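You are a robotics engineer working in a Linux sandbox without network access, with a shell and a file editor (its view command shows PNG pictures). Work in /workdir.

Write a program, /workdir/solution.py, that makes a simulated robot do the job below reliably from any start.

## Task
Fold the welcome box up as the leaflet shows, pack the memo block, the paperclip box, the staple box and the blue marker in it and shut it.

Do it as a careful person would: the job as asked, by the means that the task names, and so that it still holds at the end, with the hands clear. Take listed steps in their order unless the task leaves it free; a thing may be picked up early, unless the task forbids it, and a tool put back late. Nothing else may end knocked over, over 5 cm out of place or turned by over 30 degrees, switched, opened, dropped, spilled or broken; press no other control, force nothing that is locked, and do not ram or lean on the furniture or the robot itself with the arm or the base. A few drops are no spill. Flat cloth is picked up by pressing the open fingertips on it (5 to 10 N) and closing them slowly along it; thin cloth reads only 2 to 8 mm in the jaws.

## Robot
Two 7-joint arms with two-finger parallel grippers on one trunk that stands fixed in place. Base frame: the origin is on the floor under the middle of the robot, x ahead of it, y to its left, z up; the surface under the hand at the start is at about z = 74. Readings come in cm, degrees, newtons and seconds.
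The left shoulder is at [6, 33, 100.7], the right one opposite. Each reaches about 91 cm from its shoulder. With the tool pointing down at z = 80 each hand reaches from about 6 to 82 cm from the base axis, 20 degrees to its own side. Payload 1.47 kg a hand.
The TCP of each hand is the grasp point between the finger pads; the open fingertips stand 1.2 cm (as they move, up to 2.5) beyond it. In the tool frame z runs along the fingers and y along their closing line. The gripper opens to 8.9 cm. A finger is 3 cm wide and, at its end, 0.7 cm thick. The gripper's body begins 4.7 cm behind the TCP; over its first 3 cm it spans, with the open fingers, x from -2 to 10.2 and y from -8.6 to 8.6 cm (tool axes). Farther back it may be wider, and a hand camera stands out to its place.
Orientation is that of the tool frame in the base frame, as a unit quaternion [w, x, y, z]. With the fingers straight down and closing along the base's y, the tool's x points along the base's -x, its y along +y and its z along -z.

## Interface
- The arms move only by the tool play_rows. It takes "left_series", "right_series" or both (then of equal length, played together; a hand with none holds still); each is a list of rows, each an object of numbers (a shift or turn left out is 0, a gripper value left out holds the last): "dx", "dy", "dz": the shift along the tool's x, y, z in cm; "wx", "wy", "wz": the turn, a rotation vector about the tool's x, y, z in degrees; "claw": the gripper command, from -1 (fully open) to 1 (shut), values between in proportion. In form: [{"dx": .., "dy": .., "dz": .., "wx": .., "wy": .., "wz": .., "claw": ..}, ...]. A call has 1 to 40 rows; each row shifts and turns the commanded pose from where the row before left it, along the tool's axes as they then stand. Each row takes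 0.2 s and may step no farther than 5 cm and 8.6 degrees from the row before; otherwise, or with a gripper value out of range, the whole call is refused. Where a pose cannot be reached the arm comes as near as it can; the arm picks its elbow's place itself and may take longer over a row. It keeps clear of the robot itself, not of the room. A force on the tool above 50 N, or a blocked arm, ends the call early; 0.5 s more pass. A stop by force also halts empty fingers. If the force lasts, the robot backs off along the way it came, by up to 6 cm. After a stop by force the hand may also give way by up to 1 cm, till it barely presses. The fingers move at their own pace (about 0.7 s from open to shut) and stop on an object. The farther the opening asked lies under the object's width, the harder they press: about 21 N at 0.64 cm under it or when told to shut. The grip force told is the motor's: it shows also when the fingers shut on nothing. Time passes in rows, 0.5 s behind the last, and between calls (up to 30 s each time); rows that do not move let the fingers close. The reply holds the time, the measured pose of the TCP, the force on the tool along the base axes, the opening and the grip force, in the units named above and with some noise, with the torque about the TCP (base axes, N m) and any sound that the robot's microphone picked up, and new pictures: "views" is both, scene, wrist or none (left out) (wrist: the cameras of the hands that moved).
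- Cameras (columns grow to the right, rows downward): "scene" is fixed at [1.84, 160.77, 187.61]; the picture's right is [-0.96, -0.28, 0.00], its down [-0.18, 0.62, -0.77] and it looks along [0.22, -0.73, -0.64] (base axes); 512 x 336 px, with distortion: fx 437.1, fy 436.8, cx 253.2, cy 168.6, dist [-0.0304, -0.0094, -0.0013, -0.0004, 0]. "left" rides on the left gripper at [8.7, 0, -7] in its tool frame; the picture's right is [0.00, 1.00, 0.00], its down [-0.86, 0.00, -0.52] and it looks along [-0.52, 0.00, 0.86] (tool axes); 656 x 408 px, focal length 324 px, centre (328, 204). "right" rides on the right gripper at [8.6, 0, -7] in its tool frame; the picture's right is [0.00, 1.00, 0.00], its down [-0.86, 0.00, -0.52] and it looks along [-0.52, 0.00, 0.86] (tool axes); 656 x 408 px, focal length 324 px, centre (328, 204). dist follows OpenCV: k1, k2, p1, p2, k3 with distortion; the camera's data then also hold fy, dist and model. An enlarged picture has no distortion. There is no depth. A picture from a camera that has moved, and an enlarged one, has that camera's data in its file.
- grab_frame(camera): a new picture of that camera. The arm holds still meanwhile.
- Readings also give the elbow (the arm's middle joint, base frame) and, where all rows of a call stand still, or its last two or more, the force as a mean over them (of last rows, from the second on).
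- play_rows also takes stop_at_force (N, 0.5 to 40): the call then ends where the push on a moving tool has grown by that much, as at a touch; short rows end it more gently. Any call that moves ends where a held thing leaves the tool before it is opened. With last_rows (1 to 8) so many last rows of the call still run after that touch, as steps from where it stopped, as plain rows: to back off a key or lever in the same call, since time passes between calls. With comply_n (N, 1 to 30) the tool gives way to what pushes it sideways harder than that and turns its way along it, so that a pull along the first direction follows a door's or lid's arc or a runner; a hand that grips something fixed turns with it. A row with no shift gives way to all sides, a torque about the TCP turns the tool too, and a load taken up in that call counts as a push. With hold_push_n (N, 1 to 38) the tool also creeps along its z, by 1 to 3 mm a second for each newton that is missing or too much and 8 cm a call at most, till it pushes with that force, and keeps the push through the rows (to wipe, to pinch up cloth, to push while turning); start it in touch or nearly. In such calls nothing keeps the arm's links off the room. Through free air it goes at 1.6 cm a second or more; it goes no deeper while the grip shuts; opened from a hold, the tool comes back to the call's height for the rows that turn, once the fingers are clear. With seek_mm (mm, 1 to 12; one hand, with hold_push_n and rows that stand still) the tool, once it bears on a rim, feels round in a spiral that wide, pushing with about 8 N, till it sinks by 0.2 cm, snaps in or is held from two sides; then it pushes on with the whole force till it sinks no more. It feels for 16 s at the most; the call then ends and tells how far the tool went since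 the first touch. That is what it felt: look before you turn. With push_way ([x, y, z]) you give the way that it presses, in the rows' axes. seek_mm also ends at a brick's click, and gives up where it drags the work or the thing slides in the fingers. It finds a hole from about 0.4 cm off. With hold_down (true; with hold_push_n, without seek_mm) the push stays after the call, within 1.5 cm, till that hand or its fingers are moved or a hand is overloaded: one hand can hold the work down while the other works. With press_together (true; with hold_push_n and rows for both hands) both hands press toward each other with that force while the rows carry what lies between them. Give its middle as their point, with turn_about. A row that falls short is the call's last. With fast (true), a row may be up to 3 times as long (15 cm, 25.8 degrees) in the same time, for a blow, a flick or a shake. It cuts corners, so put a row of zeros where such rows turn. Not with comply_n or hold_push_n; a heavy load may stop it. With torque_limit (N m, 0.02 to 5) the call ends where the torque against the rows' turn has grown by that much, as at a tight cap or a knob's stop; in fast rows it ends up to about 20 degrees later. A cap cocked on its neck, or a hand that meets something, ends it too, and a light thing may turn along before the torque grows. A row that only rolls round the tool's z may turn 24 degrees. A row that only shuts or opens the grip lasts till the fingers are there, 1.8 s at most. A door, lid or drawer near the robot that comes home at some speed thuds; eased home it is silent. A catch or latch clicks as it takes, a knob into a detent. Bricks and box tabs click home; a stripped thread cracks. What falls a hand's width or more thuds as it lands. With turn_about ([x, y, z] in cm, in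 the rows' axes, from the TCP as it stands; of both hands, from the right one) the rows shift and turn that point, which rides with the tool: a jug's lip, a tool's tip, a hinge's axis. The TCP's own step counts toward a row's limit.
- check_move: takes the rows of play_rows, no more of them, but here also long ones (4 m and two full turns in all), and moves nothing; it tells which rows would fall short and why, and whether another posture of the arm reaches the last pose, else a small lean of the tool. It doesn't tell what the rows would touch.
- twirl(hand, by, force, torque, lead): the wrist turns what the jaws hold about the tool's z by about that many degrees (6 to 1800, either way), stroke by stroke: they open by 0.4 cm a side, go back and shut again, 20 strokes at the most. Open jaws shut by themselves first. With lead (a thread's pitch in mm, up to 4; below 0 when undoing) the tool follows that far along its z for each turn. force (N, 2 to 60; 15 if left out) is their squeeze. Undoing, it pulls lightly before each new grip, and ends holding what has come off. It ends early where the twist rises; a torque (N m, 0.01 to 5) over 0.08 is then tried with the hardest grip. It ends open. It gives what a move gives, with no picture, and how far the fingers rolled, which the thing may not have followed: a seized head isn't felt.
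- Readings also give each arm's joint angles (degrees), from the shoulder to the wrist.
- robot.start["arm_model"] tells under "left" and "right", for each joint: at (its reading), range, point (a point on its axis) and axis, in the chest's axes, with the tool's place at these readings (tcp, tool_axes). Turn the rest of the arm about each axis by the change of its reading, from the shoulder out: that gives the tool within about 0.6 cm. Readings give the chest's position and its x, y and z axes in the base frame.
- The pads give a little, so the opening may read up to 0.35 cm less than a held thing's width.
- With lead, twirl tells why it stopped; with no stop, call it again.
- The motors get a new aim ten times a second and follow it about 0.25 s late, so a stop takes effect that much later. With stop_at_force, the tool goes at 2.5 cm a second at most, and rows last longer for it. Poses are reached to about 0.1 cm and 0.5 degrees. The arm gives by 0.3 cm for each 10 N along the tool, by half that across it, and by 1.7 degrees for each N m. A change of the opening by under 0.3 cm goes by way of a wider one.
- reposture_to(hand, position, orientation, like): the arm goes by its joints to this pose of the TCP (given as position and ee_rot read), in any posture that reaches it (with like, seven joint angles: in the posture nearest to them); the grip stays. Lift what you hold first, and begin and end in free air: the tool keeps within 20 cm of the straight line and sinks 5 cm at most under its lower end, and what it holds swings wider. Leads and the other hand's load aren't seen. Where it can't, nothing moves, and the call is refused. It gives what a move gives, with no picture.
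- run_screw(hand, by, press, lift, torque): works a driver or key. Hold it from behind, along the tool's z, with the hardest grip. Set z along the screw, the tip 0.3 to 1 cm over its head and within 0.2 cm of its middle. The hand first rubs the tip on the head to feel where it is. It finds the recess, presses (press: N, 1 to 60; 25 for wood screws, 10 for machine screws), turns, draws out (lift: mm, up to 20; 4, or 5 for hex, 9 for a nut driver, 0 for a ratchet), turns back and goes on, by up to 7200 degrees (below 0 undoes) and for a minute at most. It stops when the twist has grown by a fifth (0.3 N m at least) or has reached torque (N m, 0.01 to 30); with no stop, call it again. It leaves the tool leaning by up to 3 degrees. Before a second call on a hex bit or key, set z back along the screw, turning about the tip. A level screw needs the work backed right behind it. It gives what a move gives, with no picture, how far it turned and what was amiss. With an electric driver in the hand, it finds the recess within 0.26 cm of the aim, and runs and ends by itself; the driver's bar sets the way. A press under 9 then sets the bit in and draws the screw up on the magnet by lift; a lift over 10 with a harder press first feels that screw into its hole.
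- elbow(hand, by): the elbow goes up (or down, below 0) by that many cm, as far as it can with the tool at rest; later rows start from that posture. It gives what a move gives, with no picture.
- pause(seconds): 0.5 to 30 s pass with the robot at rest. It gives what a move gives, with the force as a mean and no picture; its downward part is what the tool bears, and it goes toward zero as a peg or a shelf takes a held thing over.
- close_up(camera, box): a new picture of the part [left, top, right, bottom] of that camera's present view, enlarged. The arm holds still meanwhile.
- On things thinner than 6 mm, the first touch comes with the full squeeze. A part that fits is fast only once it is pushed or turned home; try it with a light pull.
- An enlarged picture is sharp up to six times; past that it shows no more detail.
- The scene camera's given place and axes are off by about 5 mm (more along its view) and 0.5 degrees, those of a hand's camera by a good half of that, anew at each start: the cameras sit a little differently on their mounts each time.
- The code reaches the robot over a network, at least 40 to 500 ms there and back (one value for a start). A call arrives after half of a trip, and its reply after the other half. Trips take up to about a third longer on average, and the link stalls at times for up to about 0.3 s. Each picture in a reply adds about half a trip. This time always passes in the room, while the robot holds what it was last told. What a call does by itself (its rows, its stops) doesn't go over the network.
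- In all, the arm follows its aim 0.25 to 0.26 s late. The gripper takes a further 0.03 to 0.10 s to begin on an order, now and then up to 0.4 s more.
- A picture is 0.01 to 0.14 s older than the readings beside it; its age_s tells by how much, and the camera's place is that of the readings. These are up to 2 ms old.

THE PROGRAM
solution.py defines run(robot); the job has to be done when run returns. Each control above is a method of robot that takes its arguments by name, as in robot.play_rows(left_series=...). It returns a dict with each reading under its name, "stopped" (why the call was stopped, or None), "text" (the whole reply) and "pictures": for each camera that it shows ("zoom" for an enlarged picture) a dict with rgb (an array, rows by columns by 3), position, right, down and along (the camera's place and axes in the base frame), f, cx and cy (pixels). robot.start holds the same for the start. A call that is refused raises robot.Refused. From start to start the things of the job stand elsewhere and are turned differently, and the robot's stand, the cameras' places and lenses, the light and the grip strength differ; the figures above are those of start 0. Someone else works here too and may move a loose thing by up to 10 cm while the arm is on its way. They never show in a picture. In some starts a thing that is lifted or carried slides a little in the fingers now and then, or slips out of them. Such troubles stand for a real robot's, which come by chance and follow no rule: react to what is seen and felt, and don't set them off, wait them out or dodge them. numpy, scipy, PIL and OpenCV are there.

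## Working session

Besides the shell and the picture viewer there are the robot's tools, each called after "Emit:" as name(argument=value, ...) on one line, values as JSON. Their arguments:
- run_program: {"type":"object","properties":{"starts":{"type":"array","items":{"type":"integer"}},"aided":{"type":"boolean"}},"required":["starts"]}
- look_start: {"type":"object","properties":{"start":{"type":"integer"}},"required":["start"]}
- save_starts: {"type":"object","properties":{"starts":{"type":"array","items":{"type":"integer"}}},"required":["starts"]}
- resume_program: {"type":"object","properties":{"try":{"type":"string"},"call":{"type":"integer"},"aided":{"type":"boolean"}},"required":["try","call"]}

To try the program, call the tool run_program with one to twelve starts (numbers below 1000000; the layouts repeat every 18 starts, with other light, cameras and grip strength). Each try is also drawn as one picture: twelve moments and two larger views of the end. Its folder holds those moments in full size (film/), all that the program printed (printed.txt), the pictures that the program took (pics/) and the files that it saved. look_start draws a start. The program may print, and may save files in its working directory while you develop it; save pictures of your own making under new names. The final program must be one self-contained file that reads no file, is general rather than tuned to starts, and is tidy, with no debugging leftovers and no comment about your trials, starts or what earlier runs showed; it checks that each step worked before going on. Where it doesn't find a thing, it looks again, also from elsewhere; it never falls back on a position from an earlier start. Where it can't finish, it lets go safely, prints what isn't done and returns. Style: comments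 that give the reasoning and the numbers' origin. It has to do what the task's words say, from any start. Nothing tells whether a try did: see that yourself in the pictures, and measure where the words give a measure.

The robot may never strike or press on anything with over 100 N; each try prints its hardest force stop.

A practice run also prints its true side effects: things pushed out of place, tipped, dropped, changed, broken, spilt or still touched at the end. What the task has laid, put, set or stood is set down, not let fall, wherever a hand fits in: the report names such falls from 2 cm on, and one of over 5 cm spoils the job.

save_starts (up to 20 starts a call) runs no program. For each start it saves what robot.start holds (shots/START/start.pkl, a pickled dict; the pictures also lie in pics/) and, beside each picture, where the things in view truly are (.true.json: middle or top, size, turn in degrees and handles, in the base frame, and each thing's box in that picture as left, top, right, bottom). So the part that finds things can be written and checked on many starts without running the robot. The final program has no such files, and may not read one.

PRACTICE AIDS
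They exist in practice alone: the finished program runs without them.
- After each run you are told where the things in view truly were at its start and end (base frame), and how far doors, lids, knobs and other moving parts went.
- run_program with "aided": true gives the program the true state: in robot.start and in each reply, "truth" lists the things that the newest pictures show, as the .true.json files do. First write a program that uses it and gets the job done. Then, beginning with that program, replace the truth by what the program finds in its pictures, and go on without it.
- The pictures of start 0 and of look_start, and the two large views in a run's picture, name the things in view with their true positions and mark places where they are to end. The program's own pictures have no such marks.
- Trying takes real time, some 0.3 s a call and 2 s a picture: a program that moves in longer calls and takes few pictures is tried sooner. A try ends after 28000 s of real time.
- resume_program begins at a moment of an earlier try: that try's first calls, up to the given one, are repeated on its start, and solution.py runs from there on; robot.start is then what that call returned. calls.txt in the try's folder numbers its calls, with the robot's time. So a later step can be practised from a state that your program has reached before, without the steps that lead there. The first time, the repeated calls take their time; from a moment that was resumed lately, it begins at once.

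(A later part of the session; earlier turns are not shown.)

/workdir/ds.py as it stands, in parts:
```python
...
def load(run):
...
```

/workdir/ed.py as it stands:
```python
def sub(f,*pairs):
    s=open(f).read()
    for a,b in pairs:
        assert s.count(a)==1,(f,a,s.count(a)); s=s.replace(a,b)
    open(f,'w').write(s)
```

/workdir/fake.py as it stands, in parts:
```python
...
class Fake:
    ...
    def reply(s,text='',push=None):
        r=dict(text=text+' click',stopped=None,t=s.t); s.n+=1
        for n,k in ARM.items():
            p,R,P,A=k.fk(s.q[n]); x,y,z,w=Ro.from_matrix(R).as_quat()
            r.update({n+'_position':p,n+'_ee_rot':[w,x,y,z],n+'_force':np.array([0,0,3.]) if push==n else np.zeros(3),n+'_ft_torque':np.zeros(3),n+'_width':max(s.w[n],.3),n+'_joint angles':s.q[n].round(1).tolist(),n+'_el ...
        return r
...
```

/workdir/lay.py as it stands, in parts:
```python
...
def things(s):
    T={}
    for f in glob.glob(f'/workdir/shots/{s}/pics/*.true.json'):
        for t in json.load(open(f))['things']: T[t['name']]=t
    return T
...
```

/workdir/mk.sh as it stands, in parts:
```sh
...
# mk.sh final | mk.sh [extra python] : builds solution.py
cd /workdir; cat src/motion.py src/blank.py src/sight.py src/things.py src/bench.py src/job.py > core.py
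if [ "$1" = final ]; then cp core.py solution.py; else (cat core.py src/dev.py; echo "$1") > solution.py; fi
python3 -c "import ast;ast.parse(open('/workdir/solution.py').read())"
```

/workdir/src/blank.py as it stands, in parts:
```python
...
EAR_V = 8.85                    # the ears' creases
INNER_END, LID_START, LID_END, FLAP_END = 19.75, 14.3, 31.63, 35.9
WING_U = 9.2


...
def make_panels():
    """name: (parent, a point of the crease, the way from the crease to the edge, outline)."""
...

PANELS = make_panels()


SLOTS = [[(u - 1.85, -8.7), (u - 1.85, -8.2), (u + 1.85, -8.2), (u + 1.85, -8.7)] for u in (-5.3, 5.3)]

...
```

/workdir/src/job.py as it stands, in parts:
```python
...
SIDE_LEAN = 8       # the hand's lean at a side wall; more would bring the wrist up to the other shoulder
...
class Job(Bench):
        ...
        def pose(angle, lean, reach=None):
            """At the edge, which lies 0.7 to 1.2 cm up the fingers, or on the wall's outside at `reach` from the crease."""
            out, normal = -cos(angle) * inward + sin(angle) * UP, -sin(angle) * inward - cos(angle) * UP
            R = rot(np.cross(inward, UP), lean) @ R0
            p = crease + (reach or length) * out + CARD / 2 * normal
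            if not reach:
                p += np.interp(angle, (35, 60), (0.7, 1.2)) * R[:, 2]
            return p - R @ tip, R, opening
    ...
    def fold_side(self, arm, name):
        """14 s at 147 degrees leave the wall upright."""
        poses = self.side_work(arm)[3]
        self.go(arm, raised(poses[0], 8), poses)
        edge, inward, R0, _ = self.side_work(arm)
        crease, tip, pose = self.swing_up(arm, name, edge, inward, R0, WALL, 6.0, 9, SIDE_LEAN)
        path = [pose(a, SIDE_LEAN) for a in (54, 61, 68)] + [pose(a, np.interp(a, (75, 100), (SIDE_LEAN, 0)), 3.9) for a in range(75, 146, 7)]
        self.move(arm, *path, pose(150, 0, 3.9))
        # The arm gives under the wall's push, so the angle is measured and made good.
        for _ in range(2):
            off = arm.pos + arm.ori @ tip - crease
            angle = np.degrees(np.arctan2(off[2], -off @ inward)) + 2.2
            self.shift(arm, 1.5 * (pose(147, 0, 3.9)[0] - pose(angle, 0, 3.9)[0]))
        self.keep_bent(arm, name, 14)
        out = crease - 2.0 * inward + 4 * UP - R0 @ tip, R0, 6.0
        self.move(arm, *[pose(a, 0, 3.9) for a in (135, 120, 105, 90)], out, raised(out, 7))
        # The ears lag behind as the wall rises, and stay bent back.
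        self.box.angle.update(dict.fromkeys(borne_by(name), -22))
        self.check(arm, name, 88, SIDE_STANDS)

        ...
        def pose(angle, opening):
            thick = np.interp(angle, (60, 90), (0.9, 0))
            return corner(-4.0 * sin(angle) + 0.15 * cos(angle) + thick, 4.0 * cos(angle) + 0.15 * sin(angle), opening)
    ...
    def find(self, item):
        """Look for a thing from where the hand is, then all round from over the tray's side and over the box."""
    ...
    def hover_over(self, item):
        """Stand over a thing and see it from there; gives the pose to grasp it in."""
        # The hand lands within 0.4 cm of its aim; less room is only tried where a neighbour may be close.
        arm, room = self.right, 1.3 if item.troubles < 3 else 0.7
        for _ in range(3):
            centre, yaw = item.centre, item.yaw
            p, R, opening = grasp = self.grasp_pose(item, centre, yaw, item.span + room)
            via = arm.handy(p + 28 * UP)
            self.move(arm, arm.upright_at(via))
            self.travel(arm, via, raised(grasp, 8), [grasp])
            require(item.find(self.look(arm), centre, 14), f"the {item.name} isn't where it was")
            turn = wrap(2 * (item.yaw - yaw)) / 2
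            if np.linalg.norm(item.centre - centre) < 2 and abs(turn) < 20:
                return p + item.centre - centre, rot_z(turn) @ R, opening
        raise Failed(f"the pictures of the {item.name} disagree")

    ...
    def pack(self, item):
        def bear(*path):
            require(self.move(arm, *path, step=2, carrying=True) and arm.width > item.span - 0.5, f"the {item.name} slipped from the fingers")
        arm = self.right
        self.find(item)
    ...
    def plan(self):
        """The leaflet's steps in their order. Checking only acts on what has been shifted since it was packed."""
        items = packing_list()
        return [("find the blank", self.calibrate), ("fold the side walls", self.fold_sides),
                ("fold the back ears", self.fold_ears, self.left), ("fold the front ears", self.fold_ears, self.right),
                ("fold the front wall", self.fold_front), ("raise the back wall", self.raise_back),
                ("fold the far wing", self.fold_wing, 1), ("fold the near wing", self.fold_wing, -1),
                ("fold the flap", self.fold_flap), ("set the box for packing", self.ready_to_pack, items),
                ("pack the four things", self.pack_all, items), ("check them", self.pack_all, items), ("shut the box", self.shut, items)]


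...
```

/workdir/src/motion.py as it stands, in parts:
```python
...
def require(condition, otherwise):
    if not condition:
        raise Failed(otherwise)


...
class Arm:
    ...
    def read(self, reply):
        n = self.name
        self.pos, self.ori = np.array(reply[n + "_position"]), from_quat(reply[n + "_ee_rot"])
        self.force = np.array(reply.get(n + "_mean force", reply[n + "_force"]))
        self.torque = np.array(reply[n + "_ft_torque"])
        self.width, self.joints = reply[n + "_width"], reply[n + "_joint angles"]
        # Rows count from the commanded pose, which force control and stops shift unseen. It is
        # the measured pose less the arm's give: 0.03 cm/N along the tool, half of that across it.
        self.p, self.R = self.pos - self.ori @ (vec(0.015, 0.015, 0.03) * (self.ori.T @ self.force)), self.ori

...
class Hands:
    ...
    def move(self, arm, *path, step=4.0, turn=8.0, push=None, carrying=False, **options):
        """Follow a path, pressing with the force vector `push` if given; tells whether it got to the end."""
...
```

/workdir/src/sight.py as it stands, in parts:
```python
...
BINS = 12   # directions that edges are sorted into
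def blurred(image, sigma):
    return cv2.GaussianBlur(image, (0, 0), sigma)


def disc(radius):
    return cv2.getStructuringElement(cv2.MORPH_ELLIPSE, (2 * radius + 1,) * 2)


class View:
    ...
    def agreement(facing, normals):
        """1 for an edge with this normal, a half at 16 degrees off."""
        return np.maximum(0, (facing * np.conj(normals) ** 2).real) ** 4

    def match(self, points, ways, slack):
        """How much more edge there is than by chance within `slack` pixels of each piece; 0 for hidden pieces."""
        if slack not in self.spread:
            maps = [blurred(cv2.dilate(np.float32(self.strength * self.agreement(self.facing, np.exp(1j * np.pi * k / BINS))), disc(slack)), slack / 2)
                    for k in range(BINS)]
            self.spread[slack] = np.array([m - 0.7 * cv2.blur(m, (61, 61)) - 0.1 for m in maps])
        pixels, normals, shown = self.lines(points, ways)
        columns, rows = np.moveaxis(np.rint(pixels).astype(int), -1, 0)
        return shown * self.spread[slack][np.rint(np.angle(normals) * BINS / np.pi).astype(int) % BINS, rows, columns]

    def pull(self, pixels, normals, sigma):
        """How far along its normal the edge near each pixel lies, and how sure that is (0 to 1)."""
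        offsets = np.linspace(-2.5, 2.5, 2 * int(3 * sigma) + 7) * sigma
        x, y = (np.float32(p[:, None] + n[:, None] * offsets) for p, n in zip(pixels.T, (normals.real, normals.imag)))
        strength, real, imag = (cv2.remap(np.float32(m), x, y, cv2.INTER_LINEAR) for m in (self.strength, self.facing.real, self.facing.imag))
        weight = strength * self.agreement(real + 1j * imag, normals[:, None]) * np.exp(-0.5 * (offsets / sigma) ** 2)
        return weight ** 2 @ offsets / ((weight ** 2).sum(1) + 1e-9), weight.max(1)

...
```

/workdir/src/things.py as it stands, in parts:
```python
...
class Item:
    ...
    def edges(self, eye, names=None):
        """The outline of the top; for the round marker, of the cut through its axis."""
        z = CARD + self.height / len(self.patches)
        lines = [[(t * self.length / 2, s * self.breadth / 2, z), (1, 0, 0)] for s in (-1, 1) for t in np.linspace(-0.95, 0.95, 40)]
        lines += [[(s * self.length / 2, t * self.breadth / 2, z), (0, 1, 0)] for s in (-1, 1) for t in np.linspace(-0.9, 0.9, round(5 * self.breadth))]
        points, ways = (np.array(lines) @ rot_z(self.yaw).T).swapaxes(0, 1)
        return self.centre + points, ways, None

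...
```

```bash
cd /workdir && python3 - <<'E'
from ed import *
import re
sub('src/blank.py',("INNER_END, LID_START, LID_END, FLAP_END = 19.75, 14.3, 31.63, 35.9\nWING_U = 9.2\n",
 "INNER_END = 19.75               # the inner wall's edge\nLID_START, LID_END = 14.3, 31.63\nWING_U = 9.2                    # the wings' creases\n"),
 ("PANELS = make_panels()\n\n\nSLOTS","PANELS = make_panels()\nSLOTS"))
sub('src/motion.py',('        self.torque = np.array(reply[n + "_ft_torque"])\n',''))
sub('src/sight.py',("""            maps = [blurred(cv2.dilate(np.float32(self.strength * self.agreement(self.facing, np.exp(1j * np.pi * k / BINS))), disc(slack)), slack / 2)
                    for k in range(BINS)]
""","""            by_way = [self.strength * self.agreement(self.facing, np.exp(1j * np.pi * k / BINS)) for k in range(BINS)]
            maps = [blurred(cv2.dilate(np.float32(edges), disc(slack)), slack / 2) for edges in by_way]
"""),
("""        strength, real, imag = (cv2.remap(np.float32(m), x, y, cv2.INTER_LINEAR) for m in (self.strength, self.facing.real, self.facing.imag))
""","""        maps = self.strength, self.facing.real, self.facing.imag
        strength, real, imag = (cv2.remap(np.float32(m), x, y, cv2.INTER_LINEAR) for m in maps)
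"""))
sub('src/things.py',("""        lines += [[(s * self.length / 2, t * self.breadth / 2, z), (0, 1, 0)] for s in (-1, 1) for t in np.linspace(-0.9, 0.9, round(5 * self.breadth))]
""","""        lines += [[(s * self.length / 2, t * self.breadth / 2, z), (0, 1, 0)]
                  for s in (-1, 1) for t in np.linspace(-0.9, 0.9, round(5 * self.breadth))]
"""))
s=open('src/things.py').read(); open('src/things.py','w').write(re.sub(r'\btrial\b','guess',s))
sub('src/job.py',("""        path = [pose(a, SIDE_LEAN) for a in (54, 61, 68)] + [pose(a, np.interp(a, (75, 100), (SIDE_LEAN, 0)), 3.9) for a in range(75, 146, 7)]
""","""        path = [pose(a, SIDE_LEAN) for a in (54, 61, 68)]
        path += [pose(a, np.interp(a, (75, 100), (SIDE_LEAN, 0)), 3.9) for a in range(75, 146, 7)]
"""),
("""            require(self.move(arm, *path, step=2, carrying=True) and arm.width > item.span - 0.5, f"the {item.name} slipped from the fingers")
""","""            arrived = self.move(arm, *path, step=2, carrying=True)
            require(arrived and arm.width > item.span - 0.5, f"the {item.name} slipped from the fingers")
"""))
E
grep -n 'torque' src/dev.py src/motion.py src/bench.py src/job.py; ./mk.sh final; awk 'length>140{print FILENAME": "FNR": "length}' solution.py; OMP_NUM_THREADS=1 python3 dry.py 0 8 | cut -c1-200
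python3 - <<'E'
# the edited picture code on a saved picture
import pickle,numpy as np
G={}; exec(open('/workdir/solution.py').read(),G)
log=pickle.load(open('/workdir/runs/062_start116/log.pkl','rb'))
v=G['View'](log[425]['r']['pictures']['right'],np.zeros(6))
for it in G['packing_list']()[1:]: print(it.name,it.find(v,G['vec'](40,-18,74),16),it.centre,it.yaw)
E
```

```text
0 [38. 30.] 23 t=769  | 
8 [38. 22.] -20 t=766  | 
paperclip box True [ 43.25 -16.15  74.  ] 57.333333333333336
staple box True [ 36.6 -12.   74. ] 49.0
blue marker True [ 29.45 -27.95  74.  ] 147.0
```

Emit:
run_program(starts=[5004,5005,5006,5007,5008,5009,5010,5011,5012,5013], aided=false)

```text
start 5004: the program ran to its end; ended at 904 s after 520 calls; force stops 0; side effects: none; picture: runs/063_start5004/film.png
truly, at the start (base frame, cm): welcome box middle [38.1, 29.9, 74.1], turned 23.0 degrees; memo block middle [45.4, -11.5, 75.3], turned -31.0 degrees; welcome box inside top [38.1, 30.0, 74.3], turned 23.0 degrees; paperclip box middle [39.4, -3.8, 75.4], turned -115.0 degrees; staple box middle [36.1, -10.7, 75.3], turned -122.0 degrees; blue marker middle [53.2, -15.4, 75.3], turned 153.0 degrees; blue plug middle [53.3, -32.8, 74.6], turned 0.0 degrees; black plug middle [57.2, -36.8, 74.6], turned 0.0 degrees; green plug middle [61.1, -34.6, 74.6], turned 0.0 degrees; yellow plug middle [49.4, -43.6, 74.6], turned 0.0 degrees; blue marker cap middle [51.0, -19.6, 75.3], turned 153.0 degrees; red plug middle [45.5, -41.8, 74.6], turned 0.0 degrees; welcome box right side middle [49.4, 34.6, 74.1], turned to 0.0 degrees (shut 90.0, open 0.0); welcome box front wall middle [42.7, 19.1, 74.1], turned to -0.0 degrees (shut 90.0, open 0.0); welcome box right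 front ear middle [54.0, 23.8, 74.1], turned to -0.0 degrees (shut 90.0, open 0.0); welcome box wall top middle [43.8, 16.4, 74.1], turned to -0.0 degrees (shut 90.0, open 0.0)
truly, at the end (base frame, cm): welcome box wall top middle [38.0, 17.8, 79.2], turned to 91.8 degrees (shut 90.0, open 0.0); welcome box lid flap middle [37.7, 18.5, 77.2], turned to 87.6 degrees (shut 90.0, open 0.0); welcome box front wall middle [38.1, 17.5, 76.7], turned to 89.4 degrees (shut 90.0, open 0.0); welcome box inner wall middle [37.8, 18.1, 76.7], turned to 87.4 degrees (shut 90.0, open 0.0); welcome box lid middle [34.4, 26.6, 79.3], turned to 92.1 degrees (shut 90.0, open 0.0); welcome box left lid wing middle [26.3, 22.9, 77.3], turned to 100.2 degrees (shut 90.0, open 0.0); welcome box left side middle [25.7, 22.3, 76.7], turned to 90.0 degrees (shut 90.0, open 0.0); stationery tray middle [44.9, -11.2, 74.7], turned -119.0 degrees; welcome box right side middle [43.6, 29.6, 76.7], turned to 89.9 degrees (shut 90.0, open 0.0); welcome box back wall middle [31.1, 34.5, 76.7], turned to 87.6 degrees (shut 90.0, open 0.0)
truly, parts that move: welcome box right side turns from 90 (shut) to 0 (open) degrees: 0 at the start, 0 to 152.9 on the way, 89.9 at the end; welcome box front wall turns from 90 (shut) to 0 (open) degrees: -0 at the start, -0 to 90.6 on the way, 89.4 at the end; welcome box right front ear turns from 90 (shut) to 0 (open) degrees: -0 at the start, -52.5 to 159.9 on the way, 89.6 at the end; welcome box wall top turns from 90 (shut) to 0 (open) degrees: -0 at the start, -0 to 97.5 on the way, 91.8 at the end; welcome box inner wall turns from 90 (shut) to 0 (open) degrees: -0 at the start, -0 to 100.1 on the way, 87.4 at the end; welcome box back wall turns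 from 90 (shut) to 0 (open) degrees: -0 at the start, -0.1 to 90.8 on the way, 87.6 at the end; welcome box right back ear turns from 90 (shut) to 0 (open) degrees: 0 at the start, -52.4 to 161 on the way, 90.1 at the end; welcome box right lid wing turns from 90 (shut) to 0 (open) degrees: 0 at the start, 0 to 168.3 on the way, 100.2 at the end
The box is folded, packed and shut.

start 5005: the program ran to its end; ended at 1106 s after 557 calls; force stops 0; side effects: none; picture: runs/063_start5005/film.png
truly, at the start (base frame, cm): welcome box middle [45.7, 18.2, 74.1], turned 3.0 degrees; memo block middle [55.0, -18.9, 75.3], turned -18.0 degrees; welcome box inside top [45.7, 18.4, 74.3], turned 3.0 degrees; paperclip box middle [47.4, -12.8, 75.4], turned -102.0 degrees; staple box middle [45.8, -20.2, 75.3], turned -109.0 degrees; blue marker middle [63.5, -20.9, 75.3], turned 166.0 degrees; stationery tray middle [54.5, -18.8, 74.7], turned -106.0 degrees; blue marker cap middle [62.3, -25.6, 75.3], turned 167.0 degrees; blue plug middle [58.3, -37.8, 74.6], turned 0.0 degrees; black plug middle [62.2, -41.8, 74.6], turned 0.0 degrees; red plug middle [50.5, -46.8, 74.6], turned 0.0 degrees; green plug middle [66.1, -39.6, 74.6], turned 0.0 degrees; welcome box left front ear middle [34.1, 5.9, 74.1], turned to -0.0 degrees (shut 90.0, open 0.0); welcome box left side middle [33.5, 17.6, 74.1], turned to 0.0 degrees (shut 90.0, open 0.0); yellow plug middle [54.4, -48.6, 74.6], turned 0.0 degrees; welcome box inner wall middle [46.6, 0.8, 74.1], turned to -0.0 degrees (shut 90.0, open 0.0)
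truly, at the end (base frame, cm): welcome box wall top middle [44.9, 13.6, 79.2], turned to 91.4 degrees (shut 90.0, open 0.0); welcome box lid flap middle [44.6, 14.4, 77.3], turned to 87.9 degrees (shut 90.0, open 0.0); welcome box front wall middle [45.0, 13.3, 76.7], turned to 89.4 degrees (shut 90.0, open 0.0); welcome box inner wall middle [44.8, 14.0, 76.7], turned to 87.8 degrees (shut 90.0, open 0.0); welcome box lid middle [42.2, 22.8, 79.3], turned to 91.8 degrees (shut 90.0, open 0.0); welcome box back wall middle [39.7, 31.0, 76.7], turned to 87.7 degrees (shut 90.0, open 0.0); welcome box left lid wing middle [33.8, 19.9, 77.4], turned to 100.5 degrees (shut 90.0, open 0.0); welcome box left side middle [33.1, 19.4, 76.7], turned to 89.9 degrees (shut 90.0, open 0.0); welcome box right side middle [51.6, 24.8, 76.7], turned to 90.1 degrees (shut 90.0, open 0.0); stationery tray middle [54.5, -18.8, 74.7], turned -106.0 degrees; welcome box leaflet middle [72.0, 28.9, 87.3], turned -93.0 degrees
truly, parts that move: welcome box left front ear turns from 90 (shut) to 0 (open) degrees: -0 at the start, -27.9 to 159.7 on the way, 89.6 at the end; welcome box left side turns from 90 (shut) to 0 (open) degrees: 0 at the start, 0 to 146.7 on the way, 89.9 at the end; welcome box inner wall turns from 90 (shut) to 0 (open) degrees: -0 at the start, -0 to 109.5 on the way, 87.8 at the end; welcome box front wall turns from 90 (shut) to 0 (open) degrees: -0 at the start, -0 to 90.6 on the way, 89.4 at the end; welcome box wall top turns from 90 (shut) to 0 (open) degrees: -0 at the start, -0 to 97.9 on the way, 91.4 at the end; welcome box left back ear turns from 90 (shut) to 0 (open) degrees: 0 at the start, -27.9 to 160.8 on the way, 91.4 at the end; welcome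 box back wall turns from 90 (shut) to 0 (open) degrees: -0 at the start, -0.1 to 90.8 on the way, 87.7 at the end; welcome box right front ear turns from 90 (shut) to 0 (open) degrees: -0 at the start, -57.7 to 160.4 on the way, 89.6 at the end
Trouble: the fingers missed the staple box.
The box is folded, packed and shut.

start 5006: the program ran to its end; ended at 935 s after 524 calls; force stops 0; side effects: none; picture: runs/063_start5006/film.png
truly, at the start (base frame, cm): welcome box middle [40.1, 21.3, 74.1], turned -7.0 degrees; memo block middle [44.8, -14.9, 75.3], turned -27.0 degrees; welcome box inside top [40.2, 21.5, 74.3], turned -7.0 degrees; paperclip box middle [38.2, -7.7, 75.4], turned -111.0 degrees; staple box middle [35.5, -14.8, 75.3], turned -118.0 degrees; blue marker middle [53.0, -18.2, 75.3], turned 158.0 degrees; welcome box back wall middle [41.5, 33.0, 74.1], turned to -0.0 degrees (shut 90.0, open 0.0); welcome box right back ear middle [53.6, 31.5, 74.1], turned to 0.0 degrees (shut 90.0, open 0.0); welcome box right side middle [52.3, 19.9, 74.1], turned to 0.0 degrees (shut 90.0, open 0.0); stationery tray middle [44.4, -14.7, 74.7], turned -115.0 degrees; welcome box leaflet middle [69.9, 21.6, 87.3], turned -90.0 degrees; blue marker cap middle [51.1, -22.6, 75.3], turned 158.0 degrees; welcome box lid middle [42.8, 44.1, 74.1], turned to 0.0 degrees (shut 90.0, open 0.0); welcome box right lid wing middle [54.0, 43.1, 74.1], turned to 0.0 degrees (shut 90.0, open 0.0); welcome box left back ear middle [29.4, 34.4, 74.1], turned to 0.0 degrees (shut 90.0, open 0.0); welcome box left side middle [28.0, 22.8, 74.1], turned to 0.0 degrees (shut 90.0, open 0.0)
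truly, at the end (base frame, cm): welcome box wall top middle [38.5, 12.4, 79.2], turned to 91.2 degrees (shut 90.0, open 0.0); welcome box lid flap middle [38.4, 13.2, 77.6], turned to 88.6 degrees (shut 90.0, open 0.0); welcome box front wall middle [38.5, 12.1, 76.7], turned to 89.4 degrees (shut 90.0, open 0.0); welcome box lid middle [37.8, 22.0, 79.5], turned to 90.8 degrees (shut 90.0, open 0.0); welcome box left lid wing middle [29.0, 21.0, 77.5], turned to 99.6 degrees (shut 90.0, open 0.0); welcome box back wall middle [37.3, 30.5, 76.7], turned to 87.6 degrees (shut 90.0, open 0.0); welcome box left side middle [28.3, 20.6, 76.7], turned to 90.1 degrees (shut 90.0, open 0.0); welcome box right side middle [47.5, 21.9, 76.7], turned to 89.8 degrees (shut 90.0, open 0.0); stationery tray middle [44.4, -14.7, 74.7], turned -115.0 degrees; welcome box leaflet middle [69.9, 21.6, 87.3], turned -90.0 degrees
truly, parts that move: welcome box back wall turns from 90 (shut) to 0 (open) degrees: -0 at the start, -0.1 to 90.8 on the way, 87.6 at the end; welcome box right back ear turns from 90 (shut) to 0 (open) degrees: 0 at the start, -53.7 to 160.6 on the way, 91.1 at the end; welcome box right side turns from 90 (shut) to 0 (open) degrees: 0 at the start, 0 to 153.3 on the way, 89.8 at the end; welcome box lid turns from 90 (shut) to 0 (open) degrees: 0 at the start, -2.1 to 90.8 on the way, 90.8 at the end; welcome box right lid wing turns from 90 (shut) to 0 (open) degrees: 0 at the start, -0.3 to 170.5 on the way, 101.6 at the end; welcome box left back ear turns from 90 (shut) to 0 (open) degrees: 0 at the start, -37.2 to 161.2 on the way, 91.4 at the end; welcome box left side turns from 90 (shut) to 0 (open) degrees: 0 at the start, 0 to 148.9 on the way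, 90.1 at the end; welcome box inner wall turns from 90 (shut) to 0 (open) degrees: -0 at the start, -0 to 105.6 on the way, 88 at the end
The box is folded, packed and shut.

start 5007: the program ran to its end; ended at 980 s after 541 calls; force stops 0; side effects: none; picture: runs/063_start5007/film.png
truly, at the start (base frame, cm): welcome box middle [40.0, 8.7, 74.1], turned 13.0 degrees; memo block middle [46.4, -31.5, 75.3], turned -114.0 degrees; welcome box inside top [40.0, 8.9, 74.3], turned 13.0 degrees; paperclip box middle [53.3, -24.5, 75.4], turned 162.0 degrees; staple box middle [46.1, -22.2, 75.3], turned 155.0 degrees; blue marker middle [43.5, -39.7, 75.3], turned 71.0 degrees; blue marker cap middle [39.0, -38.1, 75.3], turned 71.0 degrees; blue plug middle [53.3, -52.8, 74.6], turned 0.0 degrees; stationery tray middle [46.6, -31.0, 74.7], turned 158.0 degrees; black plug middle [57.2, -56.8, 74.6], turned 0.0 degrees; green plug middle [61.1, -54.6, 74.6], turned 0.0 degrees; welcome box leaflet middle [67.3, 15.6, 87.3], turned -89.0 degrees; welcome box right front ear middle [54.5, 0.1, 74.1], turned to -0.0 degrees (shut 90.0, open 0.0); welcome box front wall middle [42.7, -2.7, 74.1], turned to -0.0 degrees (shut 90.0, open 0.0); welcome box right side middle [51.9, 11.5, 74.1], turned to 0.0 degrees (shut 90.0, open 0.0); red plug middle [45.5, -61.8, 74.6], turned 0.0 degrees
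truly, at the end (base frame, cm): welcome box wall top middle [35.9, 13.9, 79.2], turned to 91.1 degrees (shut 90.0, open 0.0); welcome box lid flap middle [35.8, 14.8, 77.3], turned to 87.6 degrees (shut 90.0, open 0.0); welcome box front wall middle [35.9, 13.6, 76.7], turned to 89.4 degrees (shut 90.0, open 0.0); welcome box inner wall middle [35.9, 14.3, 76.7], turned to 88.1 degrees (shut 90.0, open 0.0); welcome box lid middle [34.9, 23.4, 79.3], turned to 92.1 degrees (shut 90.0, open 0.0); welcome box left lid wing middle [26.0, 22.2, 77.3], turned to 94.8 degrees (shut 90.0, open 0.0); welcome box right side middle [44.6, 23.7, 76.7], turned to 90.0 degrees (shut 90.0, open 0.0); welcome box left side middle [25.4, 21.7, 76.7], turned to 89.8 degrees (shut 90.0, open 0.0); welcome box back wall middle [34.0, 32.0, 76.7], turned to 87.5 degrees (shut 90.0, open 0.0); welcome box leaflet middle [67.3, 15.6, 87.3], turned -89.0 degrees
truly, parts that move: welcome box right front ear turns from 90 (shut) to 0 (open) degrees: -0 at the start, -58.8 to 160.3 on the way, 89.6 at the end; welcome box front wall turns from 90 (shut) to 0 (open) degrees: -0 at the start, -0 to 90.6 on the way, 89.4 at the end; welcome box right side turns from 90 (shut) to 0 (open) degrees: 0 at the start, 0 to 154.8 on the way, 90 at the end; welcome box wall top turns from 90 (shut) to 0 (open) degrees: -0 at the start, -0 to 97.4 on the way, 91.1 at the end; welcome box inner wall turns from 90 (shut) to 0 (open) degrees: -0 at the start, -0 to 109.6 on the way, 88.1 at the end; welcome box right back ear turns from 90 (shut) to 0 (open) degrees: 0 at the start, -58.8 to 159.5 on the way, 89.5 at the end; welcome box left front ear turns from 90 (shut) to 0 (open) degrees: -0 at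 the start, -29.2 to 158.3 on the way, 89.6 at the end; welcome box right lid wing turns from 90 (shut) to 0 (open) degrees: 0 at the start, -0.2 to 162.2 on the way, 96.1 at the end
The box is folded, packed and shut.

start 5008: the program ran to its end; ended at 1094 s after 528 calls; force stops 0; side effects: none; picture: runs/063_start5008/film.png
truly, at the start (base frame, cm): welcome box middle [45.8, 22.1, 74.1], turned 10.0 degrees; memo block middle [57.9, -16.5, 75.3], turned -82.0 degrees; welcome box inside top [45.8, 22.2, 74.3], turned 10.0 degrees; paperclip box middle [60.1, -7.0, 75.4], turned -166.0 degrees; staple box middle [52.7, -8.8, 75.3], turned -173.0 degrees; blue marker middle [59.8, -25.1, 75.3], turned 102.0 degrees; welcome box left side middle [33.8, 20.0, 74.1], turned to 0.0 degrees (shut 90.0, open 0.0); welcome box front wall middle [47.8, 10.5, 74.1], turned to -0.0 degrees (shut 90.0, open 0.0); welcome box left front ear middle [35.8, 8.4, 74.1], turned to -0.0 degrees (shut 90.0, open 0.0); welcome box wall top middle [48.3, 7.7, 74.1], turned to -0.0 degrees (shut 90.0, open 0.0); welcome box back wall middle [43.8, 33.6, 74.1], turned to -0.0 degrees (shut 90.0, open 0.0); welcome box left back ear middle [31.8, 31.5, 74.1], turned to 0.0 degrees (shut 90.0, open 0.0); welcome box inner wall middle [48.8, 4.9, 74.1], turned to -0.0 degrees (shut 90.0, open 0.0); blue marker cap middle [55.1, -26.1, 75.3], turned 102.0 degrees; welcome box right side middle [57.9, 24.1, 74.1], turned to 0.0 degrees (shut 90.0, open 0.0); stationery tray middle [57.8, -16.0, 74.7], turned -170.0 degrees
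truly, at the end (base frame, cm): welcome box middle [40.1, 22.1, 74.1], turned 10.0 degrees; welcome box wall top middle [41.7, 13.4, 79.2], turned to 91.3 degrees (shut 90.0, open 0.0); welcome box lid flap middle [41.5, 14.2, 77.1], turned to 87.3 degrees (shut 90.0, open 0.0); welcome box front wall middle [41.7, 13.1, 76.7], turned to 89.4 degrees (shut 90.0, open 0.0); welcome box inner wall middle [41.6, 13.8, 76.7], turned to 87.9 degrees (shut 90.0, open 0.0); welcome box lid middle [39.9, 22.8, 79.2], turned to 92.4 degrees (shut 90.0, open 0.0); welcome box back wall middle [38.4, 31.2, 76.7], turned to 87.6 degrees (shut 90.0, open 0.0); welcome box left side middle [30.5, 20.4, 76.7], turned to 89.4 degrees (shut 90.0, open 0.0); welcome box right side middle [49.6, 23.9, 76.7], turned to 89.8 degrees (shut 90.0, open 0.0); stationery tray middle [57.8, -16.0, 74.7], turned -170.0 degrees
truly, parts that move: welcome box left side turns from 90 (shut) to 0 (open) degrees: 0 at the start, 0 to 147.1 on the way, 89.4 at the end; welcome box front wall turns from 90 (shut) to 0 (open) degrees: -0 at the start, -0 to 90.7 on the way, 89.4 at the end; welcome box left front ear turns from 90 (shut) to 0 (open) degrees: -0 at the start, -29.5 to 159.7 on the way, 89.6 at the end; welcome box wall top turns from 90 (shut) to 0 (open) degrees: -0 at the start, -0 to 97.4 on the way, 91.3 at the end; welcome box back wall turns from 90 (shut) to 0 (open) degrees: -0 at the start, -2.4 to 90.8 on the way, 87.6 at the end; welcome box left back ear turns from 90 (shut) to 0 (open) degrees: 0 at the start, -29.5 to 160.6 on the way, 89.4 at the end; welcome box inner wall turns from 90 (shut) to 0 (open) degrees: -0 at the start, -0 to 109.5 on the way, 87.9 at the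 end; welcome box right side turns from 90 (shut) to 0 (open) degrees: 0 at the start, 0 to 152.4 on the way, 89.8 at the end
Trouble: the fingers missed the staple box.
The box is folded, packed and shut.

start 5009: the program ran to its end; ended at 950 s after 535 calls; force stops 0; side effects: none; picture: runs/063_start5009/film.png
truly, at the start (base frame, cm): welcome box middle [43.2, 22.4, 74.1], turned -8.0 degrees; memo block middle [48.8, -19.7, 75.3], turned -11.0 degrees; welcome box inside top [43.2, 22.5, 74.3], turned -8.0 degrees; paperclip box middle [40.5, -14.6, 75.4], turned -95.0 degrees; staple box middle [39.8, -22.2, 75.3], turned -102.0 degrees; blue marker middle [57.5, -20.7, 75.3], turned 174.0 degrees; stationery tray middle [48.3, -19.7, 74.7], turned -99.0 degrees; blue marker cap middle [57.0, -25.4, 75.3], turned 174.0 degrees; welcome box front wall middle [41.6, 10.7, 74.1], turned to -0.0 degrees (shut 90.0, open 0.0); welcome box left side middle [31.1, 24.1, 74.1], turned to 0.0 degrees (shut 90.0, open 0.0); welcome box wall top middle [41.1, 7.9, 74.1], turned to -0.0 degrees (shut 90.0, open 0.0); blue plug middle [58.3, -37.8, 74.6], turned 0.0 degrees; welcome box right side middle [55.3, 20.6, 74.1], turned to 0.0 degrees (shut 90.0, open 0.0); welcome box left front ear middle [29.5, 12.4, 74.1], turned to -0.0 degrees (shut 90.0, open 0.0); welcome box inner wall middle [40.8, 5.1, 74.1], turned to -0.0 degrees (shut 90.0, open 0.0); welcome box back wall middle [44.8, 34.0, 74.1], turned to -0.0 degrees (shut 90.0, open 0.0)
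truly, at the end (base frame, cm): welcome box wall top middle [44.3, 13.7, 79.2], turned to 91.7 degrees (shut 90.0, open 0.0); welcome box lid flap middle [44.0, 14.5, 77.3], turned to 87.7 degrees (shut 90.0, open 0.0); welcome box front wall middle [44.4, 13.4, 76.7], turned to 89.4 degrees (shut 90.0, open 0.0); welcome box inner wall middle [44.2, 14.1, 76.7], turned to 87.5 degrees (shut 90.0, open 0.0); welcome box lid middle [41.5, 22.9, 79.3], turned to 91.9 degrees (shut 90.0, open 0.0); welcome box back wall middle [39.0, 31.0, 76.7], turned to 87.5 degrees (shut 90.0, open 0.0); welcome box left lid wing middle [33.1, 19.9, 77.4], turned to 98.4 degrees (shut 90.0, open 0.0); welcome box left side middle [32.4, 19.3, 76.7], turned to 89.6 degrees (shut 90.0, open 0.0); welcome box right side middle [50.9, 25.0, 76.7], turned to 90.2 degrees (shut 90.0, open 0.0); stationery tray middle [48.3, -19.7, 74.7], turned -99.0 degrees; welcome box leaflet middle [70.9, 21.0, 87.3], turned -89.0 degrees
truly, parts that move: welcome box front wall turns from 90 (shut) to 0 (open) degrees: -0 at the start, -0 to 90.7 on the way, 89.4 at the end; welcome box left side turns from 90 (shut) to 0 (open) degrees: 0 at the start, 0 to 146.9 on the way, 89.6 at the end; welcome box wall top turns from 90 (shut) to 0 (open) degrees: -0 at the start, -0 to 97.8 on the way, 91.7 at the end; welcome box right side turns from 90 (shut) to 0 (open) degrees: 0 at the start, 0 to 155 on the way, 90.2 at the end; welcome box left front ear turns from 90 (shut) to 0 (open) degrees: -0 at the start, -28.4 to 160.1 on the way, 89.6 at the end; welcome box inner wall turns from 90 (shut) to 0 (open) degrees: -0 at the start, -0 to 100.2 on the way, 87.5 at the end; welcome box back wall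 turns from 90 (shut) to 0 (open) degrees: -0 at the start, -0.1 to 90.7 on the way, 87.5 at the end; welcome box right front ear turns from 90 (shut) to 0 (open) degrees: -0 at the start, -59.7 to 159.4 on the way, 89.6 at the end
The box is folded, packed and shut.

start 5010: the program ran to its end; ended at 1096 s after 541 calls; force stops 0; side effects: none; picture: runs/063_start5010/film.png
truly, at the start (base frame, cm): welcome box middle [45.5, 6.1, 74.1], turned 15.0 degrees; memo block middle [51.8, -34.4, 75.3], turned -83.0 degrees; welcome box inside top [45.5, 6.2, 74.3], turned 15.0 degrees; paperclip box middle [54.1, -24.9, 75.4], turned -167.0 degrees; staple box middle [46.7, -26.6, 75.3], turned -174.0 degrees; blue marker middle [53.6, -43.0, 75.3], turned 102.0 degrees; blue marker cap middle [48.9, -43.9, 75.3], turned 102.0 degrees; red plug middle [50.5, -61.8, 74.6], turned 0.0 degrees; welcome box front wall middle [48.6, -5.3, 74.1], turned to -0.0 degrees (shut 90.0, open 0.0); blue plug middle [58.3, -52.8, 74.6], turned 0.0 degrees; welcome box wall top middle [49.3, -8.0, 74.1], turned to -0.0 degrees (shut 90.0, open 0.0); stationery tray middle [51.7, -33.9, 74.7], turned -171.0 degrees; welcome box right front ear middle [60.4, -2.1, 74.1], turned to -0.0 degrees (shut 90.0, open 0.0); welcome box inner wall middle [50.0, -10.8, 74.1], turned to -0.0 degrees (shut 90.0, open 0.0); welcome box right side middle [57.3, 9.2, 74.1], turned to 0.0 degrees (shut 90.0, open 0.0); welcome box leaflet middle [74.7, -1.5, 87.3], turned -87.0 degrees
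truly, at the end (base frame, cm): welcome box wall top middle [43.1, 13.8, 79.2], turned to 90.8 degrees (shut 90.0, open 0.0); welcome box front wall middle [43.2, 13.5, 76.7], turned to 89.4 degrees (shut 90.0, open 0.0); welcome box lid flap middle [43.0, 14.6, 77.2], turned to 87.3 degrees (shut 90.0, open 0.0); welcome box inner wall middle [43.1, 14.2, 76.7], turned to 88.4 degrees (shut 90.0, open 0.0); welcome box lid middle [41.1, 23.2, 79.3], turned to 92.4 degrees (shut 90.0, open 0.0); welcome box back wall middle [39.3, 31.5, 76.7], turned to 87.5 degrees (shut 90.0, open 0.0); welcome box left lid wing middle [32.3, 20.9, 77.3], turned to 94.9 degrees (shut 90.0, open 0.0); welcome box left side middle [31.8, 20.4, 76.7], turned to 89.7 degrees (shut 90.0, open 0.0); welcome box right side middle [50.7, 24.5, 76.7], turned to 90.0 degrees (shut 90.0, open 0.0); welcome box leaflet middle [74.7, -1.5, 87.3], turned -87.0 degrees
truly, parts that move: welcome box front wall turns from 90 (shut) to 0 (open) degrees: -0 at the start, -0 to 90.6 on the way, 89.4 at the end; welcome box wall top turns from 90 (shut) to 0 (open) degrees: -0 at the start, -0 to 97.7 on the way, 90.8 at the end; welcome box right front ear turns from 90 (shut) to 0 (open) degrees: -0 at the start, -54.3 to 159.5 on the way, 89.6 at the end; welcome box inner wall turns from 90 (shut) to 0 (open) degrees: -0 at the start, -0 to 109.5 on the way, 88.4 at the end; welcome box right side turns from 90 (shut) to 0 (open) degrees: 0 at the start, 0 to 153.5 on the way, 90 at the end; welcome box left front ear turns from 90 (shut) to 0 (open) degrees: -0 at the start, -27.9 to 159.2 on the way, 89.6 at the end; welcome box left side turns from 90 (shut) to 0 (open) degrees: 0 at the start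, 0 to 146.8 on the way, 89.7 at the end; welcome box back wall turns from 90 (shut) to 0 (open) degrees: -0 at the start, -0 to 90.8 on the way, 87.5 at the end
The box is folded, packed and shut.

start 5011: the program ran to its end; ended at 1073 s after 549 calls; force stops 0; side effects: none; picture: runs/063_start5011/film.png
truly, at the start (base frame, cm): welcome box middle [49.1, 7.3, 74.1], turned 17.0 degrees; memo block middle [44.2, -32.7, 75.3], turned -52.0 degrees; welcome box inside top [49.1, 7.5, 74.3], turned 17.0 degrees; paperclip box middle [41.3, -23.3, 75.4], turned -136.0 degrees; staple box middle [35.8, -28.6, 75.3], turned -143.0 degrees; blue marker middle [50.1, -39.1, 75.3], turned 132.0 degrees; welcome box left side middle [37.4, 3.9, 74.1], turned to 0.0 degrees (shut 90.0, open 0.0); welcome box left back ear middle [34.1, 15.1, 74.1], turned to 0.0 degrees (shut 90.0, open 0.0); stationery tray middle [43.9, -32.3, 74.7], turned -140.0 degrees; welcome box left front ear middle [40.8, -7.4, 74.1], turned to -0.0 degrees (shut 90.0, open 0.0); welcome box back wall middle [45.8, 18.6, 74.1], turned to -0.0 degrees (shut 90.0, open 0.0); blue marker cap middle [46.6, -42.3, 75.3], turned 133.0 degrees; welcome box front wall middle [52.5, -3.9, 74.1], turned to -0.0 degrees (shut 90.0, open 0.0); welcome box wall top middle [53.3, -6.7, 74.1], turned to -0.0 degrees (shut 90.0, open 0.0); welcome box left lid wing middle [31.8, 26.5, 74.1], turned to 0.0 degrees (shut 90.0, open 0.0); welcome box inner wall middle [54.1, -9.4, 74.1], turned to -0.0 degrees (shut 90.0, open 0.0)
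truly, at the end (base frame, cm): welcome box wall top middle [46.6, 10.8, 79.2], turned to 91.4 degrees (shut 90.0, open 0.0); welcome box lid flap middle [46.4, 11.6, 77.3], turned to 87.6 degrees (shut 90.0, open 0.0); welcome box front wall middle [46.6, 10.5, 76.7], turned to 89.4 degrees (shut 90.0, open 0.0); welcome box lid middle [44.9, 20.2, 79.3], turned to 92.0 degrees (shut 90.0, open 0.0); welcome box back wall middle [43.4, 28.7, 76.7], turned to 87.5 degrees (shut 90.0, open 0.0); welcome box left lid wing middle [36.1, 18.3, 77.3], turned to 95.5 degrees (shut 90.0, open 0.0); welcome box left side middle [35.5, 17.8, 76.7], turned to 89.6 degrees (shut 90.0, open 0.0); welcome box leaflet middle [75.4, 7.2, 87.3], turned -81.0 degrees; welcome box right side middle [54.5, 21.2, 76.7], turned to 90.2 degrees (shut 90.0, open 0.0)
truly, parts that move: welcome box left side turns from 90 (shut) to 0 (open) degrees: 0 at the start, 0 to 148 on the way, 89.6 at the end; welcome box left back ear turns from 90 (shut) to 0 (open) degrees: 0 at the start, -33.5 to 162.2 on the way, 89.4 at the end; welcome box left front ear turns from 90 (shut) to 0 (open) degrees: -0 at the start, -33.5 to 159.2 on the way, 89.6 at the end; welcome box back wall turns from 90 (shut) to 0 (open) degrees: -0 at the start, -0.1 to 90.8 on the way, 87.5 at the end; welcome box front wall turns from 90 (shut) to 0 (open) degrees: -0 at the start, -0 to 90.7 on the way, 89.4 at the end; welcome box wall top turns from 90 (shut) to 0 (open) degrees: -0 at the start, -0 to 97 on the way, 91.4 at the end; welcome box left lid wing turns from 90 (shut) to 0 (open) degrees: 0 at the start, 0 to 161.1 on the way, 95.5 at the end; welcome box inner wall turns from 90 (shut) to 0 (open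) degrees: -0 at the start, -0 to 110.3 on the way, 87.8 at the end
Trouble: a finger has landed on the paperclip box or on a neighbour.
The box is folded, packed and shut.

start 5012: the program ran to its end; ended at 1076 s after 553 calls; force stops 0; side effects: none; picture: runs/063_start5012/film.png
truly, at the start (base frame, cm): welcome box middle [38.3, 21.5, 74.1], turned -20.0 degrees; memo block middle [34.6, -21.5, 75.3], turned -128.0 degrees; welcome box inside top [38.3, 21.6, 74.3], turned -20.0 degrees; paperclip box middle [42.9, -16.4, 75.4], turned 148.0 degrees; staple box middle [36.4, -12.4, 75.3], turned 141.0 degrees; blue marker middle [29.8, -28.8, 75.3], turned 57.0 degrees; welcome box right side middle [49.8, 17.3, 74.1], turned to 0.0 degrees (shut 90.0, open 0.0); welcome box right front ear middle [45.8, 6.3, 74.1], turned to -0.0 degrees (shut 90.0, open 0.0); welcome box front wall middle [34.3, 10.4, 74.1], turned to -0.0 degrees (shut 90.0, open 0.0); welcome box wall top middle [33.3, 7.7, 74.1], turned to -0.0 degrees (shut 90.0, open 0.0); welcome box inner wall middle [32.3, 5.1, 74.1], turned to -0.0 degrees (shut 90.0, open 0.0); welcome box leaflet middle [69.7, 10.9, 87.3], turned -107.0 degrees; welcome box right back ear middle [53.7, 28.3, 74.1], turned to 0.0 degrees (shut 90.0, open 0.0); welcome box back wall middle [42.2, 32.5, 74.1], turned to -0.0 degrees (shut 90.0, open 0.0); welcome box left side middle [26.8, 25.6, 74.1], turned to 0.0 degrees (shut 90.0, open 0.0); welcome box left front ear middle [22.8, 14.6, 74.1], turned to -0.0 degrees (shut 90.0, open 0.0)
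truly, at the end (base frame, cm): welcome box middle [37.2, 23.8, 74.1], turned 16.0 degrees; welcome box wall top middle [39.6, 15.3, 79.2], turned to 90.7 degrees (shut 90.0, open 0.0); welcome box front wall middle [39.7, 15.0, 76.7], turned to 89.4 degrees (shut 90.0, open 0.0); welcome box lid flap middle [39.4, 16.1, 77.1], turned to 87.2 degrees (shut 90.0, open 0.0); welcome box inner wall middle [39.5, 15.7, 76.7], turned to 88.5 degrees (shut 90.0, open 0.0); welcome box lid middle [37.0, 24.5, 79.2], turned to 92.4 degrees (shut 90.0, open 0.0); welcome box left lid wing middle [28.5, 21.8, 77.3], turned to 99.5 degrees (shut 90.0, open 0.0); welcome box left side middle [27.9, 21.2, 76.7], turned to 89.6 degrees (shut 90.0, open 0.0); welcome box leaflet middle [69.7, 10.9, 87.3], turned -107.0 degrees; welcome box right side middle [46.5, 26.4, 76.7], turned to 89.8 degrees (shut 90.0, open 0.0); welcome box back wall middle [34.7, 32.8, 76.7], turned to 87.6 degrees (shut 90.0, open 0.0); stationery tray middle [34.8, -21.1, 74.7], turned 144.0 degrees
truly, parts that move: welcome box right side turns from 90 (shut) to 0 (open) degrees: 0 at the start, 0 to 153.2 on the way, 89.8 at the end; welcome box right front ear turns from 90 (shut) to 0 (open) degrees: -0 at the start, -53.3 to 160.8 on the way, 89.6 at the end; welcome box front wall turns from 90 (shut) to 0 (open) degrees: -0 at the start, -0 to 90.7 on the way, 89.4 at the end; welcome box wall top turns from 90 (shut) to 0 (open) degrees: -0 at the start, -0 to 97.6 on the way, 90.7 at the end; welcome box inner wall turns from 90 (shut) to 0 (open) degrees: -0 at the start, -0 to 108.8 on the way, 88.5 at the end; welcome box right back ear turns from 90 (shut) to 0 (open) degrees: 0 at the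 start, -53.3 to 158.4 on the way, 89.5 at the end; welcome box back wall turns from 90 (shut) to 0 (open) degrees: -0 at the start, -0.7 to 90.7 on the way, 87.6 at the end; welcome box left side turns from 90 (shut) to 0 (open) degrees: 0 at the start, 0 to 150.6 on the way, 89.6 at the end
Trouble: the paperclip box slipped from the fingers.
The box is folded, packed and shut.

start 5013: the program ran to its end; ended at 932 s after 541 calls; force stops 0; side effects: none; picture: runs/063_start5013/film.png
truly, at the start (base frame, cm): welcome box middle [39.0, 11.4, 74.1], turned 12.0 degrees; memo block middle [42.2, -28.1, 75.3], turned 38.0 degrees; welcome box inside top [39.0, 11.6, 74.3], turned 12.0 degrees; staple box middle [38.1, -36.5, 75.3], turned -53.0 degrees; blue marker middle [48.7, -22.2, 75.3], turned -138.0 degrees; blue plug middle [53.3, -47.8, 74.6], turned 0.0 degrees; welcome box front wall middle [41.5, -0.1, 74.1], turned to -0.0 degrees (shut 90.0, open 0.0); welcome box wall top middle [42.1, -2.9, 74.1], turned to -0.0 degrees (shut 90.0, open 0.0); welcome box right front ear middle [53.4, 2.5, 74.1], turned to -0.0 degrees (shut 90.0, open 0.0); welcome box inner wall middle [42.7, -5.7, 74.1], turned to -0.0 degrees (shut 90.0, open 0.0); red plug middle [45.5, -56.8, 74.6], turned 0.0 degrees; black plug middle [57.2, -51.8, 74.6], turned 0.0 degrees; yellow plug middle [49.4, -58.6, 74.6], turned 0.0 degrees; welcome box right side middle [51.0, 14.0, 74.1], turned to 0.0 degrees (shut 90.0, open 0.0); green plug middle [61.1, -49.6, 74.6], turned 0.0 degrees; stationery tray middle [41.8, -28.4, 74.7], turned -50.0 degrees
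truly, at the end (base frame, cm): welcome box middle [35.3, 21.3, 74.1], turned 5.0 degrees; welcome box wall top middle [36.0, 12.5, 79.2], turned to 91.6 degrees (shut 90.0, open 0.0); welcome box lid flap middle [36.0, 13.3, 77.2], turned to 87.5 degrees (shut 90.0, open 0.0); welcome box front wall middle [36.1, 12.2, 76.7], turned to 89.4 degrees (shut 90.0, open 0.0); welcome box inner wall middle [36.0, 12.9, 76.7], turned to 87.6 degrees (shut 90.0, open 0.0); welcome box lid middle [35.3, 22.0, 79.3], turned to 92.2 degrees (shut 90.0, open 0.0); welcome box left lid wing middle [26.4, 20.9, 77.3], turned to 97.7 degrees (shut 90.0, open 0.0); welcome box right side middle [44.9, 22.1, 76.7], turned to 89.9 degrees (shut 90.0, open 0.0); welcome box left side middle [25.7, 20.5, 76.7], turned to 89.5 degrees (shut 90.0, open 0.0); welcome box back wall middle [34.5, 30.6, 76.7], turned to 87.6 degrees (shut 90.0, open 0.0); welcome box leaflet middle [69.2, 15.3, 87.3], turned -86.0 degrees
truly, parts that move: welcome box front wall turns from 90 (shut) to 0 (open) degrees: -0 at the start, -0 to 90.6 on the way, 89.4 at the end; welcome box wall top turns from 90 (shut) to 0 (open) degrees: -0 at the start, -0 to 97.7 on the way, 91.6 at the end; welcome box right front ear turns from 90 (shut) to 0 (open) degrees: -0 at the start, -54.4 to 160.9 on the way, 89.6 at the end; welcome box inner wall turns from 90 (shut) to 0 (open) degrees: -0 at the start, -0 to 108.6 on the way, 87.6 at the end; welcome box right side turns from 90 (shut) to 0 (open) degrees: 0 at the start, 0 to 153.5 on the way, 89.9 at the end; welcome box left front ear turns from 90 (shut) to 0 (open) degrees: -0 at the start, -27.9 to 159.2 on the way, 89.6 at the end; welcome box left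 side turns from 90 (shut) to 0 (open) degrees: 0 at the start, 0 to 146.2 on the way, 89.5 at the end; welcome box back wall turns from 90 (shut) to 0 (open) degrees: -0 at the start, -2.4 to 90.8 on the way, 87.6 at the end
Trouble: a finger has landed on the paperclip box or on a neighbour.
The box is folded, packed and shut.
```

```bash
cd /workdir; cp solution.py old/final_a.py; ls runs/063_start5012 runs/063_start5012/film; ls runs/063_start5012/pics | tail -8; sed -n 420,470p runs/063_start5012/calls.txt | cut -c1-110
```

```text
runs/063_start5012:
calls.txt
film
film.png
pics
printed.txt
solution.py

runs/063_start5012/film:
00_0s.png
01_38s.png
02_75s.png
03_122s.png
04_170s.png
05_255s.png
06_356s.png
07_491s.png
08_681s.png
09_803s.png
10_940s.png
11_1076s.png
578_left.json
578_left.png
607_right.json
607_right.png
608_left.json
608_left.png
609_right.json
609_right.png
420 813.7 s grab_frame
421 817.0 s play_rows
422 818.8 s reposture_to
423 819.1 s grab_frame
424 822.0 s play_rows
425 823.9 s reposture_to
426 824.2 s check_move
427 826.0 s play_rows
428 826.3 s grab_frame
429 827.9 s play_rows
430 831.9 s play_rows
431 833.7 s play_rows
432 834.9 s play_rows
433 839.1 s play_rows
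434 840.7 s play_rows
435 842.3 s play_rows
436 843.4 s play_rows
437 845.0 s play_rows
438 847.1 s reposture_to
439 848.2 s reposture_to
440 848.5 s grab_frame
441 849.0 s grab_frame
442 852.0 s grab_frame
443 853.3 s grab_frame
444 856.0 s play_rows
445 858.1 s reposture_to
446 858.4 s check_move
447 860.1 s play_rows
448 860.4 s grab_frame
449 861.8 s play_rows
450 865.7 s play_rows
451 867.6 s play_rows
452 868.8 s play_rows
453 874.2 s play_rows
454 874.4 s grab_frame
455 876.2 s play_rows
456 880.2 s play_rows
457 881.6 s play_rows
458 883.1 s play_rows
459 883.4 s grab_frame
460 884.1 s grab_frame
461 887.5 s play_rows
462 889.4 s reposture_to
463 889.6 s grab_frame
464 892.0 s play_rows
465 894.3 s reposture_to
466 894.6 s check_move
467 897.1 s play_rows
468 897.3 s grab_frame
469 898.8 s play_rows
470 902.5 s play_rows
```

```bash
cd /workdir && cat > t25.py <<'E'
# contents check: the last right-hand picture before shutting, for each try of a run; and the end view
import sys,glob,re,cv2,numpy as np
tiles=[]
for d in sorted(glob.glob(f'runs/{sys.argv[1]}*')):
    calls=[l.split() for l in open(d+'/calls.txt') if l[:1].isdigit()]
    names=[c[3] for c in calls]
    k=max(i for i in range(len(names)-4) if names[i:i+5]==['grab_frame']*5) if any(names[i:i+5]==['grab_frame']*5 for i in range(len(names)-4)) else None
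    pics=sorted(glob.glob(d+'/pics/*.png')); grabs=[i for i,n in enumerate(names) if n=='grab_frame']
    pics=[p for p in pics if not p.split('/')[-1].startswith('000')]
    p=pics[grabs.index(k+4)] if k is not None and len(pics)==len(grabs) else pics[-4]
    im=cv2.resize(cv2.imread(p),None,fx=.55,fy=.55,interpolation=cv2.INTER_AREA); cv2.putText(im,d.split('start')[-1],(4,16),0,.55,(0,0,255),2); tiles.append(im)
while len(tiles)%4: tiles.append(0*tiles[0])
cv2.imwrite('v/a.png',np.vstack([np.hstack(tiles[i:i+4]) for i in range(0,len(tiles),4)]))
E
python3 t25.py 063
```

```text
(no output)
```

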